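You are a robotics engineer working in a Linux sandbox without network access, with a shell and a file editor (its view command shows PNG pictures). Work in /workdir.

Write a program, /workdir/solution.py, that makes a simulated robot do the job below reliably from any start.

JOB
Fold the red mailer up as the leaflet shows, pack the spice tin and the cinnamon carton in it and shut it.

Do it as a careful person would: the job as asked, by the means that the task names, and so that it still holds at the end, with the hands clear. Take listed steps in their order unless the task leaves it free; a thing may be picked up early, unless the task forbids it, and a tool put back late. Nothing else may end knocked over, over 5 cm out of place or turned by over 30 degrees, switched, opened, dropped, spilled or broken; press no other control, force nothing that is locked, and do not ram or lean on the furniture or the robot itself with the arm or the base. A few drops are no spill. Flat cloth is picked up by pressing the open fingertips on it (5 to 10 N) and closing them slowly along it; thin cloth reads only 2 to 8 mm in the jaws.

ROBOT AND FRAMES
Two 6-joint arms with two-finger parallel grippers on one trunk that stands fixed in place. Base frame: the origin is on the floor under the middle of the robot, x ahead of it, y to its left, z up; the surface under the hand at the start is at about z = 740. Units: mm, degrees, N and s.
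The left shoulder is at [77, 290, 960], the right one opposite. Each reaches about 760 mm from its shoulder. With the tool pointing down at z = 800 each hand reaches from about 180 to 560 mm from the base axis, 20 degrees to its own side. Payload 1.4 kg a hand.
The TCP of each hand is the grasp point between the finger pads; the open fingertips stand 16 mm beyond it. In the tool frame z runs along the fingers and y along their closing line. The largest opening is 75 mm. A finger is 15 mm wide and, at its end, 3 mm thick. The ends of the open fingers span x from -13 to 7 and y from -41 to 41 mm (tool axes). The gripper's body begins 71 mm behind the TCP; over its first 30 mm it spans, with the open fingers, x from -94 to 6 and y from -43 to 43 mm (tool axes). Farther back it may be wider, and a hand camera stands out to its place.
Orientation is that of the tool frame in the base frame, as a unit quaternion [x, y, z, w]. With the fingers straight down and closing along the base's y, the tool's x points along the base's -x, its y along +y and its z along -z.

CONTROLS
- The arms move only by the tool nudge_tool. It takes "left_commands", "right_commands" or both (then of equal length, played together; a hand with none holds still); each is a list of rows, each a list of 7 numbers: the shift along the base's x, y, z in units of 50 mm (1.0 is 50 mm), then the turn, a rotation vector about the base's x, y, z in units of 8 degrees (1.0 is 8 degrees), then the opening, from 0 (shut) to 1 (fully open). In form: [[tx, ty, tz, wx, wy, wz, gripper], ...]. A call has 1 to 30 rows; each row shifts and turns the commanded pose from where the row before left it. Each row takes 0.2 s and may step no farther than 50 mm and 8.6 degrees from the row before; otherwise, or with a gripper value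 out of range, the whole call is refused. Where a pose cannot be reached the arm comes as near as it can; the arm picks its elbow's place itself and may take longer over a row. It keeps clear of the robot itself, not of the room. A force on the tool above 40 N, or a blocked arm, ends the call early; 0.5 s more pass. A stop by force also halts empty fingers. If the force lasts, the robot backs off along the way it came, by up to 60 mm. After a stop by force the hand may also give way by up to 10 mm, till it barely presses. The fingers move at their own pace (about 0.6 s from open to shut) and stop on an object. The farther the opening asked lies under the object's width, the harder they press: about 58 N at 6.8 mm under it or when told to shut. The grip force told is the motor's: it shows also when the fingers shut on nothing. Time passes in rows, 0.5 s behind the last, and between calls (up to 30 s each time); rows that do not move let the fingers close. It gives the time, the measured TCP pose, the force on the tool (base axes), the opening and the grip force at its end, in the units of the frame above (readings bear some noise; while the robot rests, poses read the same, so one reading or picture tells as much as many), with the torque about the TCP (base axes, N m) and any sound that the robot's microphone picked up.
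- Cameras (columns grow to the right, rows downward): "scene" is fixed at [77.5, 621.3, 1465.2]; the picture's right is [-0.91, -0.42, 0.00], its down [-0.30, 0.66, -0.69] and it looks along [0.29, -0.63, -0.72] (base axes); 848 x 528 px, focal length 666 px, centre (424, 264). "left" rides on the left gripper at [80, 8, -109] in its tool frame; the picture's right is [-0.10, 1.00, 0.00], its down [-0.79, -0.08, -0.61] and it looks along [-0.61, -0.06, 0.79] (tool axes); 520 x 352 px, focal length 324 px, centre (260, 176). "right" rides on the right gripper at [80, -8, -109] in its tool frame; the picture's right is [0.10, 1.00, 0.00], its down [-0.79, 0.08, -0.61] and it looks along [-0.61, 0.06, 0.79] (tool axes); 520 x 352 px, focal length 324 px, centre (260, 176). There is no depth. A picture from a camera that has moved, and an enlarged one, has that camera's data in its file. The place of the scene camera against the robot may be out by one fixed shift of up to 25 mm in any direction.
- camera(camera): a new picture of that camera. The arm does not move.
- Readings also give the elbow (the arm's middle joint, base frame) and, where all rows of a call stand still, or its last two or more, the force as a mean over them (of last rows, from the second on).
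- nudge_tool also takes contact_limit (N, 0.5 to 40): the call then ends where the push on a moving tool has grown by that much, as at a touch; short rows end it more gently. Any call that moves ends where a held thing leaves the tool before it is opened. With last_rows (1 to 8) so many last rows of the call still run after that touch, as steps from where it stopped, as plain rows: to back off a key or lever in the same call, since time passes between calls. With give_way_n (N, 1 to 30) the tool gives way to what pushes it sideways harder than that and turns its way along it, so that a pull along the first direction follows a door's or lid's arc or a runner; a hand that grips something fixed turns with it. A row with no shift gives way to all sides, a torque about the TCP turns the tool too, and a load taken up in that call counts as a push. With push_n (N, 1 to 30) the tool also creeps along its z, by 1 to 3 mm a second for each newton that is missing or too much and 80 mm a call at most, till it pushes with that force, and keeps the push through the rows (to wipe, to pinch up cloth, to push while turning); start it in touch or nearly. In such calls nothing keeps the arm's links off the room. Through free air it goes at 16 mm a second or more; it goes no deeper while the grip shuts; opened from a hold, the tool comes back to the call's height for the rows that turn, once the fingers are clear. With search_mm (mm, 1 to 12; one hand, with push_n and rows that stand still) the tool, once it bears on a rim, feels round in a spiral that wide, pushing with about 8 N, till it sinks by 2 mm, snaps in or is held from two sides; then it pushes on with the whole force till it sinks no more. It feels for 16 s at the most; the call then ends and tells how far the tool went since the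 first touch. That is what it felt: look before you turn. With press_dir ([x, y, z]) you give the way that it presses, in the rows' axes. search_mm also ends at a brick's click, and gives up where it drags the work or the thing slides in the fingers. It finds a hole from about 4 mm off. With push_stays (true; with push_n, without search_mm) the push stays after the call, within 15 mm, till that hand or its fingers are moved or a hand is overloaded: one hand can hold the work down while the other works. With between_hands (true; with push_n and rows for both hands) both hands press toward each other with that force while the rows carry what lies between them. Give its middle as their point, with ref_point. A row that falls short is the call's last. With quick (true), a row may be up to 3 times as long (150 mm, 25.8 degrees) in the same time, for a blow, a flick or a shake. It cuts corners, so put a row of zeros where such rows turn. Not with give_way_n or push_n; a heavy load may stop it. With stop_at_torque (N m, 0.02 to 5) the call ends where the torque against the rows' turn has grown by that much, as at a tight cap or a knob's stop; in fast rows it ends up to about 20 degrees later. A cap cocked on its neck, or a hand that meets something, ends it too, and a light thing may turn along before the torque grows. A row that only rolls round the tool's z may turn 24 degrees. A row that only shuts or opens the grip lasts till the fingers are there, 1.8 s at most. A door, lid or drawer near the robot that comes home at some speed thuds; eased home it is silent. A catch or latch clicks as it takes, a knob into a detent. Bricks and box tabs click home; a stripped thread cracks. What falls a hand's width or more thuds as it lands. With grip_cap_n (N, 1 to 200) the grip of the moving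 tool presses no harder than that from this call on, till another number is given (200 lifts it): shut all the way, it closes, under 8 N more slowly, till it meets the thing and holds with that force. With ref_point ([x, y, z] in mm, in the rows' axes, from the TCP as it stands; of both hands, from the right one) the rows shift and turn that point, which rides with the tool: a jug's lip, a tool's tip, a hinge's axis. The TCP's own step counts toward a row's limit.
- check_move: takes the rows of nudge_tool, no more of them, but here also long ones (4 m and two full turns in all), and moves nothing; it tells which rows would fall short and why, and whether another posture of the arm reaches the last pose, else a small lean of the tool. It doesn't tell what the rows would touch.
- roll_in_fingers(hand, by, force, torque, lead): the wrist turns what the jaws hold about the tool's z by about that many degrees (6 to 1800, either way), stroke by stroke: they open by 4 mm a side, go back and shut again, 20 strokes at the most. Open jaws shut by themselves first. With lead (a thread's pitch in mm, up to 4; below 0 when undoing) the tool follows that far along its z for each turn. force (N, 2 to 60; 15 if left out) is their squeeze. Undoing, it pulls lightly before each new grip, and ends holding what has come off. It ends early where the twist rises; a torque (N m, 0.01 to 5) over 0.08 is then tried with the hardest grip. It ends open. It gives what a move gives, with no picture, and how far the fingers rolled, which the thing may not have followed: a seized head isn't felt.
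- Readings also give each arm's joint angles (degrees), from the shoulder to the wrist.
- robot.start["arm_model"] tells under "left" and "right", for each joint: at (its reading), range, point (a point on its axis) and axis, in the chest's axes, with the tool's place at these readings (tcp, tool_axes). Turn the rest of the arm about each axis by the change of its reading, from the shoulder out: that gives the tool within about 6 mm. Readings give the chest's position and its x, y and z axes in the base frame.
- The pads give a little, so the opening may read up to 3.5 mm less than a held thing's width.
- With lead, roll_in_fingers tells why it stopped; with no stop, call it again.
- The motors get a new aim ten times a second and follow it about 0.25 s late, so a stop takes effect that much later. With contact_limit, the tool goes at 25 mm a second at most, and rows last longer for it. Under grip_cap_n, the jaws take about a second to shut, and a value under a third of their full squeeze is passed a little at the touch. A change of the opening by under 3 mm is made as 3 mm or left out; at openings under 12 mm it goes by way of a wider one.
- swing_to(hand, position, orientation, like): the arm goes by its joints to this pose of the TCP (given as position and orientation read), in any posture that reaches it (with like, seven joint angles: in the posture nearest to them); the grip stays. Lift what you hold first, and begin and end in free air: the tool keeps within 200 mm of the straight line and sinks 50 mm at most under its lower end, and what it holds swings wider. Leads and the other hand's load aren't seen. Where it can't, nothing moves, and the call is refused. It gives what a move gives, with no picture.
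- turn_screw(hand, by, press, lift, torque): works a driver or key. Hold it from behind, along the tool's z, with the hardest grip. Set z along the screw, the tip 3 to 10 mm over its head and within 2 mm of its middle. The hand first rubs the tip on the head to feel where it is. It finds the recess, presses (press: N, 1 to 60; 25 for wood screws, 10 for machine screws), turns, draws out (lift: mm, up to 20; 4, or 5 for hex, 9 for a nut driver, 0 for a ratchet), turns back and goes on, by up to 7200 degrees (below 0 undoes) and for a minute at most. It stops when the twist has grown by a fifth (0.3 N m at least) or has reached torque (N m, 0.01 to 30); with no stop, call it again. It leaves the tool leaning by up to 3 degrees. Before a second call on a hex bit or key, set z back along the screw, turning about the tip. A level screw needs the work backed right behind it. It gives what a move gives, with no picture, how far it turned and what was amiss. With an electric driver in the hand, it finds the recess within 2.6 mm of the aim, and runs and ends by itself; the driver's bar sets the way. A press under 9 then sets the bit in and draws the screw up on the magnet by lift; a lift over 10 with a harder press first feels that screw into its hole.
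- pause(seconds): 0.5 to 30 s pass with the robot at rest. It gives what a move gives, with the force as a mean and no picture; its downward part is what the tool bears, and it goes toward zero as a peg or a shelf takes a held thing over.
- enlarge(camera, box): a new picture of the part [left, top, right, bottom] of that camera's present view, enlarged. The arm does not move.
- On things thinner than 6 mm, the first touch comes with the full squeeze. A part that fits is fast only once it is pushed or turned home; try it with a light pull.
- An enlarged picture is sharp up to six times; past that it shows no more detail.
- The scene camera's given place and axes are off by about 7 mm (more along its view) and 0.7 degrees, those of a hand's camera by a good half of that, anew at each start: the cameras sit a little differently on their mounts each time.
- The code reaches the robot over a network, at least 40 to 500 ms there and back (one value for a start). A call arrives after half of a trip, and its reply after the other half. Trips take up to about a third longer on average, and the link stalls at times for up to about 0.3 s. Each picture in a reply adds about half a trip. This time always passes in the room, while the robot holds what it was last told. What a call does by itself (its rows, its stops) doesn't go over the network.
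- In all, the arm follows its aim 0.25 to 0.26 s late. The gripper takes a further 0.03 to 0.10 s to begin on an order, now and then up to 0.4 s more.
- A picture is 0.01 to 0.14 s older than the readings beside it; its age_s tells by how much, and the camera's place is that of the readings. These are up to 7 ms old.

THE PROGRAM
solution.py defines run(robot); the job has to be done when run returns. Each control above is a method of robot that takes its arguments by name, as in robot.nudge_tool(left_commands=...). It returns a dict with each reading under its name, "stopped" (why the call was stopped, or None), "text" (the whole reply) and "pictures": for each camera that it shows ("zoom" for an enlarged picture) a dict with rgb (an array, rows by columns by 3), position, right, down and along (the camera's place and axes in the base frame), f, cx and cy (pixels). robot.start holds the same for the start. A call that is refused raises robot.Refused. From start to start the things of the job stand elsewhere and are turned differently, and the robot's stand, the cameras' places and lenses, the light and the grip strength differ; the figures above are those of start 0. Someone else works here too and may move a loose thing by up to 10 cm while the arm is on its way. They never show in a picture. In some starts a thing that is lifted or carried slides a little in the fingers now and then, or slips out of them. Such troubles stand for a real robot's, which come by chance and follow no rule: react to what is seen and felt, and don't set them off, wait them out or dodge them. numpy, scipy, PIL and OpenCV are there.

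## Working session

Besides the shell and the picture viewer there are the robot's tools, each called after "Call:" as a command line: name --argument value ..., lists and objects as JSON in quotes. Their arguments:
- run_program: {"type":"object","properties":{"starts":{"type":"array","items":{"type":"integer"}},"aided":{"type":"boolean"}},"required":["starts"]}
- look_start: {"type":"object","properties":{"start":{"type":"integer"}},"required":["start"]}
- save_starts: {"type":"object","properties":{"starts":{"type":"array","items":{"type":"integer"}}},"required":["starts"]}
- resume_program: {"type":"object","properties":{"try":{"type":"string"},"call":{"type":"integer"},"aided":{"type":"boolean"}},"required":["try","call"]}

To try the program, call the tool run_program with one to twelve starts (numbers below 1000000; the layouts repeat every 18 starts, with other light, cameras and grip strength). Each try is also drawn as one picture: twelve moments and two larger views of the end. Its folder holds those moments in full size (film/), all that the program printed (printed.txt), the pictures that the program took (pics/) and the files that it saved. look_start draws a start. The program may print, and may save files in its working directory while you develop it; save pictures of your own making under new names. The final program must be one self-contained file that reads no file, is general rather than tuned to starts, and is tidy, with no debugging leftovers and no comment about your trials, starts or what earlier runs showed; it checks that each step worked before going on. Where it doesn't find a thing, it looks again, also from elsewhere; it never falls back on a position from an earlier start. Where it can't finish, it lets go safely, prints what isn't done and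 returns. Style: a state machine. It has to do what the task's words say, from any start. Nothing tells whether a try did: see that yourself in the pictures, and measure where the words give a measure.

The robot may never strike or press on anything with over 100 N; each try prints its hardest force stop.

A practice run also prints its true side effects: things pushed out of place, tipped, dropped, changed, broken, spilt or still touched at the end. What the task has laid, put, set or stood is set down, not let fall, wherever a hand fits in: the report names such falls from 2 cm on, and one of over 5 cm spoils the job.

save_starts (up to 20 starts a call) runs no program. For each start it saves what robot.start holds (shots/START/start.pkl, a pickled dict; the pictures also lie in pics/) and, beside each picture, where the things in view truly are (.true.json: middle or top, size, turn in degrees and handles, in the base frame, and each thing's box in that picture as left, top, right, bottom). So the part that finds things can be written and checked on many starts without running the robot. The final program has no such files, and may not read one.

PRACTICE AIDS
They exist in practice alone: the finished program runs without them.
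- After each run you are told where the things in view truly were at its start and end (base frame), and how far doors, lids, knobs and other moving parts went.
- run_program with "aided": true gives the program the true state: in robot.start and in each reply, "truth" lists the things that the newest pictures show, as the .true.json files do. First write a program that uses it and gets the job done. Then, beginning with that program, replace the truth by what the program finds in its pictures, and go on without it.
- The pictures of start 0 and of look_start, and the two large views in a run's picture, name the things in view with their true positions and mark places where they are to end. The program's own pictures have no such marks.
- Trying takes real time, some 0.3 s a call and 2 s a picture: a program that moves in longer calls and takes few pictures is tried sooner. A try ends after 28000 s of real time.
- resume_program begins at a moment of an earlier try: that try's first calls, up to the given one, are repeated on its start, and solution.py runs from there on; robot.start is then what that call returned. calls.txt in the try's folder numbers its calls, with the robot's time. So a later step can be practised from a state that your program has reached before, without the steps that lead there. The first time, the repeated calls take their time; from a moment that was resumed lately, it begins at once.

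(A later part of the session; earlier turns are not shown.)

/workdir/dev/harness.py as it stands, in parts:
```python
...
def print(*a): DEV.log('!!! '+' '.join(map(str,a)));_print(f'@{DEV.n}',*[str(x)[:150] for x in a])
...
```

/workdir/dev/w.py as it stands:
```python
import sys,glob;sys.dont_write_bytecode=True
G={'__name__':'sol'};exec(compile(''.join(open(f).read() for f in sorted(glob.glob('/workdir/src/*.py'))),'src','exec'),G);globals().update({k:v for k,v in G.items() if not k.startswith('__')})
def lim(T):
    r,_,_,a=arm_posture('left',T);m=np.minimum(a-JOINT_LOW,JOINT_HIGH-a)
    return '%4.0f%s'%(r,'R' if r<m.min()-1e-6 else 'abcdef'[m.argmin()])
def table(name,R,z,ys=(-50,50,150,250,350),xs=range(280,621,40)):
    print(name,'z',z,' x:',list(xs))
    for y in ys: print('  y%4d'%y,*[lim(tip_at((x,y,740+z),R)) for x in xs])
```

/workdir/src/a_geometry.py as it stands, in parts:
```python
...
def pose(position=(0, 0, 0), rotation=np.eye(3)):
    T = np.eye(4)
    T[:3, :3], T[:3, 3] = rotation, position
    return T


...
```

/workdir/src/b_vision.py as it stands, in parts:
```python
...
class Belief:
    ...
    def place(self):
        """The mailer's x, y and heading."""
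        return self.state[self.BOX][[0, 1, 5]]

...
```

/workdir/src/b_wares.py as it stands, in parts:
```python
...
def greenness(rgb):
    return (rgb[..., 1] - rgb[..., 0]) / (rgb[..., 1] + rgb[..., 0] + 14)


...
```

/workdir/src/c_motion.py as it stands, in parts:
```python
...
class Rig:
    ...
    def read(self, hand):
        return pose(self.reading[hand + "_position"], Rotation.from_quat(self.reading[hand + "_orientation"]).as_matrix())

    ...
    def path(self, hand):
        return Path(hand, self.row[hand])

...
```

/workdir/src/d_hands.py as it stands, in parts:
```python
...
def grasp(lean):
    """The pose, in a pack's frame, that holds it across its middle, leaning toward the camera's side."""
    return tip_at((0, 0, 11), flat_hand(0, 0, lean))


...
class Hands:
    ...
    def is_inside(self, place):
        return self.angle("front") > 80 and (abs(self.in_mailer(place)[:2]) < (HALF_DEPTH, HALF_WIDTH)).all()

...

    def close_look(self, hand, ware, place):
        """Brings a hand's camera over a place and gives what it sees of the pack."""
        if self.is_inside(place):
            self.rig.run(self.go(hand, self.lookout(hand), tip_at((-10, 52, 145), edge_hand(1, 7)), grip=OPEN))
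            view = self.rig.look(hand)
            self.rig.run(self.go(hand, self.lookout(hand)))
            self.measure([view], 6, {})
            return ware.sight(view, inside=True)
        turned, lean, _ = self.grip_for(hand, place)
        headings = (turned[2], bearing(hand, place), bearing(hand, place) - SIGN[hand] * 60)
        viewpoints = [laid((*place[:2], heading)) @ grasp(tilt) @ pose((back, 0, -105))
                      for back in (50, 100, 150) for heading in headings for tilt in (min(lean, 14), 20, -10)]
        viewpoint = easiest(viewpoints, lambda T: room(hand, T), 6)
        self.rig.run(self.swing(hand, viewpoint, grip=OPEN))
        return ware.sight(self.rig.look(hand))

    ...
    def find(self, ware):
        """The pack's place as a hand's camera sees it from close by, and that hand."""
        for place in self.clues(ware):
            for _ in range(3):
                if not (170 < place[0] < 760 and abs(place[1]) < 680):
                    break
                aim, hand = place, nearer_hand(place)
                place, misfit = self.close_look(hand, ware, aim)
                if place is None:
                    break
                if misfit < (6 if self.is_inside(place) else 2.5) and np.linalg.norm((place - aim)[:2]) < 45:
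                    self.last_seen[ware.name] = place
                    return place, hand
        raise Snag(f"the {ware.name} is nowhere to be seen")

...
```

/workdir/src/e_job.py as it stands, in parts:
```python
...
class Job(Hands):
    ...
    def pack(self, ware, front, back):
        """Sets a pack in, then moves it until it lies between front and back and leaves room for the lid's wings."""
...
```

```bash
cd /workdir; cat src/b_vision.py
```

```text
# ---------------------------------------------------------------- pictures

class View:
    """A picture with the pose of its camera, sorted into red card, bright background and dark robot."""

    def __init__(self, camera, picture):
        self.camera = camera
        self.rgb = np.asarray(picture["rgb"], np.float32)
        self.f, self.centre = picture["f"], vec(picture["cx"], picture["cy"])
        self.told = pose(picture["position"], frame(picture["along"], np.asarray(picture["right"], float)))
        self.pose = self.told
        self.smooth = cv2.GaussianBlur(self.rgb, (0, 0), 0.8)
        red = redness(self.smooth)
        bright = self.smooth[..., 1] > 0.45 * np.percentile(self.smooth[..., 1], 92)
        self.card = (red > 0.25).astype(np.float32) - ((red < 0.18) & bright)

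    def pixel(self, points):
        local = (points - self.pose[:3, 3]) @ self.pose[:3, :3]
        return self.centre + self.f * local[..., :2] / np.maximum(local[..., 2:], 20)

    def on_level(self, pixels, z):
        rays = np.column_stack([(pixels - self.centre) / self.f, np.ones(len(pixels))]) @ self.pose[:3, :3].T
        return self.pose[:3, 3] + rays * (z - self.pose[2, 3]) / np.minimum(rays[:, 2:], -1e-3)

    def pixel_rates(self, points, normals):
        """How fast each point's pixel moves along its normal under a twist of the point (shift, turn)."""
        local = (points - self.pose[:3, 3]) @ self.pose[:3, :3]
        depth = local[:, 2:]
        rate = self.f / depth * np.column_stack([normals, -(normals * local[:, :2] / depth).sum(1)])
        rate = rate @ self.pose[:3, :3].T
        return np.hstack([rate, np.cross(points, rate)])

    def silhouette(self, slabs, scale=1):
        mask = np.zeros((self.rgb.shape[0] * scale, self.rgb.shape[1] * scale), np.uint8)
        for solid in slabs:
            corners = np.clip(self.pixel(solid) * scale - 0.5, -9000, 9000)
            cv2.fillConvexPoly(mask, cv2.convexHull(np.round(corners.reshape(-1, 2) * 16).astype(np.int32)), 1, shift=4)
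        return mask

    def covers(self, slabs, points):
        """Which points the slabs would hide or back, also beyond the picture's border."""
        wide = copy.copy(self)
        wide.f = self.f / 3
        return sample(wide.silhouette(slabs), wide.pixel(points[None]))[0] > 0


def redness(rgb):
    return (rgb[..., 0] - rgb[..., 1]) / (rgb[..., 0] + rgb[..., 1] + 10)


def sample(image, pixels):
    pixels = (pixels - 0.5).astype(np.float32)
    return cv2.remap(image, pixels[..., 0], pixels[..., 1], cv2.INTER_LINEAR)


def folded_slabs(box, angles):
    return [apply(box @ T, SLABS[name]) for name, T in panel_poses(angles).items()]


def rim_samples(spacing=5.0):
    """Points along the panels' rims, in pairs on both faces, with the rim's direction and the panel's number."""
    rows = []
    for number, (_, _, _, outline) in enumerate(PANELS.values()):
        for a, b in zip(outline, np.roll(outline, -1, 0)):
            count = int(np.linalg.norm(b - a) / spacing)
            rows += [(*(a + (b - a) * (i + 0.5) / count), z, *unit(b - a), 0, number)
                     for i in range(count) for z in (0, CARD)]
    rows = np.array(rows)
    return rows[:, :3], rows[:, 3:6], rows[:, 6].astype(int)


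def carried_by(name):
    return {name} | carried_by(PANELS[name][0]) if name else set()


RIM, RIM_DIRECTION, RIM_PANEL = rim_samples()
RIM_SENSE = np.sign([cv2.contourArea(np.float32(panel[3]), True) for panel in PANELS.values()])
RIM_TURNS_WITH = np.array([[crease in carried_by(name) for crease in CREASES] for name in PANELS])[RIM_PANEL]


def outline_points(view, box, angles):
    """The rim points that lie on the mailer's silhouette: their numbers, places, pixels and outward normals."""
    poses = (box @ np.array([*map(panel_poses(angles).get, PANELS)]))[RIM_PANEL]
    points = np.einsum("nij,nj->ni", poses[:, :3, :3], RIM) + poses[:, :3, 3]
    pixels = view.pixel(points)
    along = view.pixel(points + np.einsum("nij,nj->ni", poses[:, :3, :3], RIM_DIRECTION)) - pixels
    normals = along[:, ::-1] * (1, -1) / (np.linalg.norm(along, axis=1)[:, None] + 1e-9)
    probes = pixels[:, None] + normals[:, None] * vec(-4, -2.5, -0.9, 0.9, 2.5, 4)[:, None]
    covered = sample(view.silhouette(folded_slabs(box, angles), 2), 2 * probes) > 0
    outward = covered[:, 1:3].all(1) & ~covered[:, 3:].any(1)
    inward = covered[:, 3:5].all(1) & ~covered[:, :3].any(1)
    normals[inward] *= -1
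    outermost = ((pixels - pixels[np.arange(len(pixels)) ^ 1]) * normals).sum(1) >= 0
    in_picture = ((pixels > 5) & (pixels < vec(*view.rgb.shape[1::-1]) - 5)).all(1)
    numbers = np.flatnonzero((outward | inward) & outermost & in_picture)
    return numbers, points[numbers], pixels[numbers], normals[numbers]


def card_edges(view, pixels, normals, reach):
    """How far along each normal, within its reach, red card gives way to the background; NaN where it doesn't."""
    steps = np.arange(-np.ceil(reach.max()) - 3, np.ceil(reach.max()) + 3.1, 0.5)
    colours = sample(view.rgb, pixels[:, None] + steps[:, None] * normals[:, None])
    green, red = colours[..., 1], redness(colours)
    valid = (red[:, :-12] > 0.22) & (red[:, 12:] < 0.1) & (green[:, 12:] > 1.5 * green[:, :-12] + 15)
    offset = steps[6:-6] / reach[:, None]
    strength = (green[:, 7:-5] - green[:, 5:-7]) * np.exp(-offset ** 2) * (valid & (abs(offset) <= 1))
    rows, window = np.arange(len(pixels))[:, None], strength.argmax(1)[:, None] + np.arange(2, 11)
    weight = np.maximum(green[rows, window + 1] - green[rows, window - 1], 0) ** 2 + 1e-6
    return np.where(strength.max(1) > 2, (weight * steps[window]).sum(1) / weight.sum(1), np.nan)


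def fingertip_pixel(view, expected):
    """The apex of the dark fingertip near the expected pixel, or None."""
    corner = np.round(expected - (24, 22)).astype(int)
    patch = cv2.resize(view.rgb[corner[1]:corner[1] + 44, corner[0]:corner[0] + 48, 0], None, fx=4, fy=4)
    dark, light = np.percentile(patch[-24:], 3), np.percentile(patch[:100], 25)
    count, labels = cv2.connectedComponents((patch < (dark + light) / 2).astype(np.uint8))
    if light < 1.6 * dark + 10 or count < 2:
        return None
    ys, xs = np.nonzero(labels == np.bincount(labels[-1], minlength=count)[1:].argmax() + 1)
    top = ys < ys.min() + 12
    if ys.min() == 0 or not 170 < top.sum() < 380:
        return None
    return corner + (vec(xs[top].mean(), ys[top].mean()) + 0.5) / 4


# ---------------------------------------------------------------- what the robot believes

def turn_twists(points, axes):
    axes = np.radians(axes)
    return np.hstack([np.cross(points, axes), axes])


def frame_twists(T):
    axes = T[:3, :3].T
    return np.vstack([np.hstack([axes, 0 * axes]), turn_twists(T[:3, 3], axes)])


class Belief:
    """One Kalman filter for the joints' offsets, the cameras' mounts, the mailer's pose and its crease angles."""

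    JOINTS = {"left": slice(0, 6), "right": slice(6, 12)}
    MOUNT = {"left": slice(12, 18), "right": slice(18, 24), "scene": slice(24, 30)}
    JITTER, BOX, ANGLES = slice(30, 36), slice(36, 42), slice(42, 58)
    APEX = vec(3.4, 39.0, 15.2)

    def __init__(self, told_mounts):
        self.told_mount = told_mounts
        self.state = np.zeros(58)
        self.cov = np.diag(np.r_[[0.5, 0.8, 1, 1.3, 1.4, 2.2] * 2, [3, 3, 3, 0.3, 0.3, 0.3] * 2,
                                 [13, 13, 13, 0.6, 0.6, 0.6], [0.1] * 28] ** 2)

    def reset(self, where, values, spread):
        where = np.atleast_1d(np.arange(len(self.state))[where])
        self.state[where] = values
        self.cov[where], self.cov[:, where] = 0, 0
        self.cov[where, where] = np.square(spread)

    @property
    def place(self):
        """The mailer's x, y and heading."""
        return self.state[self.BOX][[0, 1, 5]]

    @property
    def box(self):
        x, y, z, roll, pitch, heading = self.state[self.BOX]
        return pose((x, y, TABLE + z), rot(Z, heading) @ rot((roll, pitch, 0), 1.0))

    @property
    def angles(self):
        return dict(zip(CREASES, self.state[self.ANGLES]))

    def expect_place(self, place, shift, turn, tilt=0.1):
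        self.reset(self.BOX, (*place[:2], 0, 0, 0, place[2]), (shift, shift, 0.1 + tilt, tilt, tilt, turn))

    def expect_angle(self, name, angle, spread):
        self.reset(self.ANGLES.start + CREASES.index(name), angle, spread)

    def true_tool(self, hand, read):
        """Where the tool truly is when the motors read this pose."""
        _, points, axes, _ = arm_posture(hand, read)
        weight = (axes * np.cross(apply(read, (-40, 0, -110)) - points, -Z)).sum(1)
        sag = vec(0, 0.0009, 0.0018, 0.009, 0, 0) * weight + vec(0, 0, 0, 0, 0.35, 0.3) * np.tanh(weight / 11)
        for point, axis, offset in reversed(list(zip(points, axes, self.state[self.JOINTS[hand]] + sag))):
            read = about(point, axis, offset) @ read
        return read

    def reading_for(self, hand, wanted):
        read = wanted
        for _ in range(2):
            read = wanted @ inv(self.true_tool(hand, read)) @ read
        return read

    def aim_view(self, view):
        """Sets the view's camera pose, and gives the twist of the picture's content for each part of the state."""
        twists = np.zeros((len(self.state), 6))
        view.pose = view.told
        if view.camera in HANDS:
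            read = view.told @ inv(self.told_mount[view.camera])
            view.pose = self.true_tool(view.camera, read) @ self.told_mount[view.camera]
            twists[self.JOINTS[view.camera]] = -turn_twists(*arm_posture(view.camera, read)[1:3])
        view.pose = view.pose @ twist(self.state[self.MOUNT[view.camera]]) @ twist(self.state[self.JITTER])
        twists[self.MOUNT[view.camera]] = twists[self.JITTER] = -frame_twists(view.pose)
        return twists

    def sight_fingertips(self, view):
        """The open fingertips show how a hand's camera sits on its mount."""
        mount = self.MOUNT[view.camera]
        for side in (1, -1):
            tip = np.tile(self.APEX * (1, side, 1), (2, 1))
            view.pose = self.told_mount[view.camera] @ twist(self.state[mount])
            expected = view.pixel(tip[0])
            seen = fingertip_pixel(view, expected)
            if seen is None:
                continue
            rates = np.zeros((2, len(self.state)))
            rates[:, mount] = -view.pixel_rates(tip, np.eye(2)) @ frame_twists(view.pose).T
            spread = rates @ self.cov @ rates.T + 0.6 ** 2 * np.eye(2)
            if (seen - expected) @ np.linalg.solve(spread, seen - expected) < 16:
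                gain = self.cov @ rates.T @ np.linalg.inv(spread)
                self.state = self.state + gain @ (seen - expected)
                self.cov = self.cov - gain @ rates @ self.cov

    def fit(self, view, guess=None):
        """Fits the mailer's silhouette to the picture. Gives the share of its edges found, and their number."""
        jitter = 0.1 if view.camera == "scene" else 1.0
        self.reset(self.JITTER, 0, jitter * vec(0.9, 0.9, 0.9, 0.2, 0.2, 0.2))
        prior, prior_weight, cov = self.state.copy(), np.linalg.inv(self.cov), self.cov
        if guess is not None:
            self.state[self.BOX][[0, 1, 5]] = guess
        for limit in (30, 24, 18, 11, 7, 4, 3, 3):
            twists, box, poses = self.aim_view(view), self.box, panel_poses(self.angles)
            twists[self.BOX] = frame_twists(box)
            twists[self.BOX][:3, :3] = np.eye(3)
            creases = [(box @ poses[name], name) for name in CREASES]
            twists[self.ANGLES] = turn_twists([apply(T, PANELS[name][1]) for T, name in creases],
                                              [T[:3, :3] @ CREASE_AXIS[name] for T, name in creases])
            numbers, points, pixels, normals = outline_points(view, box, self.angles)
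            if len(numbers) < 12:
                self.state = prior
                return 0.0, 0
            rates = view.pixel_rates(points, normals) @ twists.T
            rates[:, self.ANGLES] *= RIM_TURNS_WITH[numbers]
            reach = np.clip(3 * np.sqrt(((rates @ self.cov) * rates).sum(1)), 3, limit)
            miss = card_edges(view, pixels, normals, reach)
            found = ~np.isnan(miss)
            rates, miss, scale = rates[found], miss[found], reach[found] / 4
            step = np.zeros(len(prior))
            for _ in range(4):
                weight = 0.4 / (scale ** 2 + (miss - rates @ step) ** 2)
                cov = np.linalg.inv(prior_weight + rates.T @ (rates * weight[:, None]))
                step = cov @ (rates.T @ (weight * miss) - prior_weight @ (self.state - prior))
            self.state = self.state + step
        self.cov = cov
        self.aim_view(view)
        in_sight = (sample(view.card, pixels[:, None] + normals[:, None] * vec(-4, 4)[:, None]) != 0).all(1)
        close = int((abs(miss) < 1.5).sum())
        return close / max(in_sight.sum(), close, 1), close

    def agreement(self, views, angles):
        """Red pixels less background pixels that the mailer would cover if it were folded by these angles."""
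        return sum(float((view.card * view.silhouette(folded_slabs(self.box, angles))).sum()) for view in views)

    def scan_angle(self, views, name, candidates):
        """Takes the crease's angle that explains the pictures best."""
        scores = np.array([self.agreement(views, {**self.angles, name: angle}) for angle in candidates])
        near_best = np.asarray(candidates)[scores > scores.max() - 40]
        self.expect_angle(name, near_best[abs(near_best - self.angles[name]).argmin()], 3 + np.ptp(near_best) / 3)

    def search_place(self, views, middle, shift, turn):
        """The place, within this shift and turn of the middle, where the mailer as folded explains the pictures best."""
        poses = np.array([*map(panel_poses(self.angles).get, PANELS)])[RIM_PANEL[::10]]
        outward = np.cross(RIM_DIRECTION[::10], Z) * RIM_SENSE[RIM_PANEL[::10], None]
        inner, outer = (np.einsum("nij,nj->ni", poses[:, :3, :3], RIM[::10] + margin * outward) + poses[:, :3, 3]
                        for margin in (-7, 9))
        maps = [cv2.GaussianBlur(view.card, (0, 0), 1.5) for view in views]
        for view in views:
            self.aim_view(view)
        for step, step_turn in ((14, 6), (4, 2)):
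            offsets = np.arange(-shift, shift + 1, step)
            spots = np.array([(middle[0] + a, middle[1] + b, TABLE) for a in offsets for b in offsets])
            best = (-np.inf, middle)
            for heading in middle[2] + np.arange(-turn, turn + 1, step_turn):
                box, score = pose((*middle[:2], TABLE), rot(Z, heading)), 0
                for view, image in zip(views, maps):
                    free = ~view.covers(folded_slabs(box, self.angles), apply(box, outer))
                    for points, sign in ((inner, 1), (outer[free], -1)):
                        seen = sign * sample(image, view.pixel(spots[:, None] + points @ box[:3, :3].T))
                        score = score + np.minimum(seen, 0.3 * seen).sum(1)
                best = max(best, (score.max(), (*spots[score.argmax(), :2], heading)))
            middle, shift, turn = best[1], 16, 6
        return vec(*middle)
```

View /workdir/runs/073_start2/pics/013_right.png

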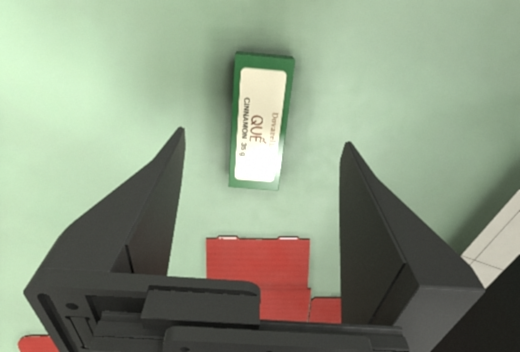

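```bash
cd /workdir; cat dev/ld.py; cat dev/build.py; cat > /tmp/m1.py <<'E'
import sys,json
sys.path.insert(0,'dev')
import numpy as np,cv2
g={}
exec(''.join(open(f'src/{n}.py').read() for n in ('a_geometry','b_vision','b_wares')),g)
globals().update(g)
def load(p):
    j=json.load(open(p+'.json'));j['rgb']=cv2.imread(p+'.png')[...,::-1]
    return j
j=load('runs/073_start2/pics/013_right');print({k:v for k,v in j.items() if k!='rgb'})
rgb=np.float32(j['rgb']);sm=cv2.GaussianBlur(rgb,(0,0),.8)
t=greenness(sm);base=np.percentile(t[sm[...,1]>120],85);print(base)
t=t-base
im=np.clip(128+t*600,0,255).astype(np.uint8)[30:220,180:340]
m=np.uint8(t>0.06)[30:220,180:340]*255
out=np.hstack([cv2.cvtColor(im,cv2.COLOR_GRAY2BGR),cv2.cvtColor(m,cv2.COLOR_GRAY2BGR),np.uint8(rgb[30:220,180:340,::-1])])
cv2.imwrite('pics/m.png',cv2.resize(out,None,fx=2.2,fy=2.2))
E
python3 /tmp/m1.py
```

```text
exec(open('/workdir/dev/w.py').read())
import json,pickle,glob
from PIL import Image
def load_view(png):
    j=json.load(open(png[:-4]+'.json'));cam=png[:-4].split('_')[-1]
    j=j.get('camera_data',j);p=dict(j);p['rgb']=np.array(Image.open(png).convert('RGB'))
    return View(cam,p)
def load_belief(run,n):
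    d=pickle.loads(pickle.load(open(glob.glob(f'/workdir/runs/{run}*')[0]+'/snaps.pkl','rb'))[n]);b=Belief.__new__(Belief);b.__dict__.update(d['belief']);return b,d
"""build.py [extra.py ...] [--resume RUN CALL] [--begin STATE] [--stop a,b] [--final]"""
import sys,glob,pickle,base64,zlib
a=sys.argv[1:]
def opt(n,k):
    if n not in a: return None
    i=a.index(n);v=a[i+1:i+1+k];del a[i:i+1+k];return v
res,beg,stop,final=opt('--resume',2),opt('--begin',1),opt('--stop',1),opt('--final',0)
src=''.join(open(f).read() for f in sorted(glob.glob('src/*.py')))
if final is None:
    R=None
    if res:
        run=sorted(glob.glob('runs/%s*'%res[0]))[-1];R=base64.b64encode(zlib.compress(pickle.load(open(run+'/snaps.pkl','rb'))[int(res[1])])).decode();print(run)
    src+='\nRESUME=%r\nBEGIN=%r\nSTOP=%r\n'%(R,beg and beg[0],stop[0].split(',') if stop else [])+open('dev/harness.py').read()+''.join('\n'+open('dev/'+f).read() for f in a)
compile(src,'solution.py','exec');open('solution.py','w').write(src)
{'position': [431.2, -376.7, 996.6], 'right': [-0.947, -0.321, 0.0059], 'down': [-0.2797, 0.8341, 0.4754], 'along': [-0.1574, 0.4486, -0.8797], 'f': 324.1, 'cx': 260.0, 'cy': 176.0, 'age_s': 0.024}
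0.06506565
```

View /workdir/pics/m.png

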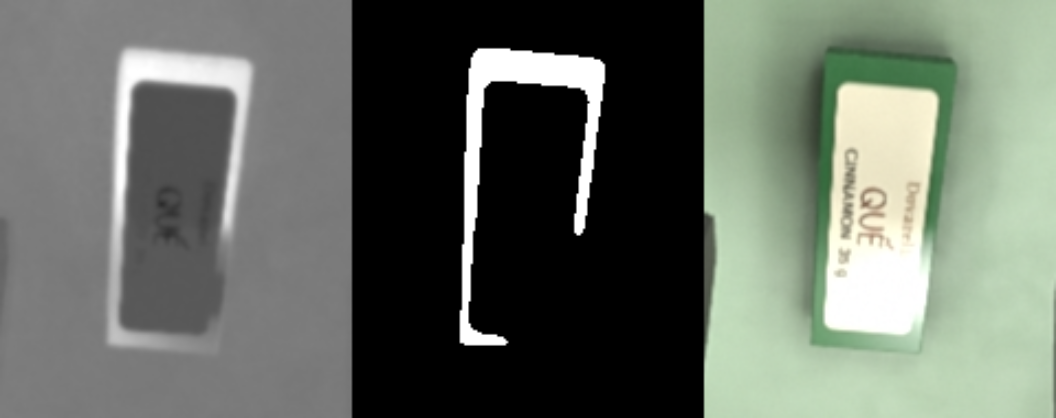

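```bash
cd /workdir; python3 - <<'E'
p='src/d_hands.py';s=open(p).read()
s=s.replace('''    def close_look(self, hand, ware, place):
        """Brings a hand's camera over a place and gives what it sees of the pack."""''','''    def close_look(self, hand, ware, place, aside):
        """Brings a hand's camera over a place, or this far aside from it to shift any glare, and gives what it sees of the pack."""''')
s=s.replace("@ grasp(tilt) @ pose((back, 0, -105))","@ grasp(tilt) @ pose((back, aside, -105))")
s=s.replace('''            for _ in range(3):
                if not (170 < place[0]''','''            for aside, tolerance in ((0, 2.5), (40, 3), (-40, 4.5)):
                if not (170 < place[0]''')
s=s.replace("self.close_look(hand, ware, aim)","self.close_look(hand, ware, aim, aside)")
s=s.replace("(6 if self.is_inside(place) else 2.5)","(6 if self.is_inside(place) else tolerance)")
open(p,'w').write(s)
E
python3 dev/build.py
```

```text
(no output)
```

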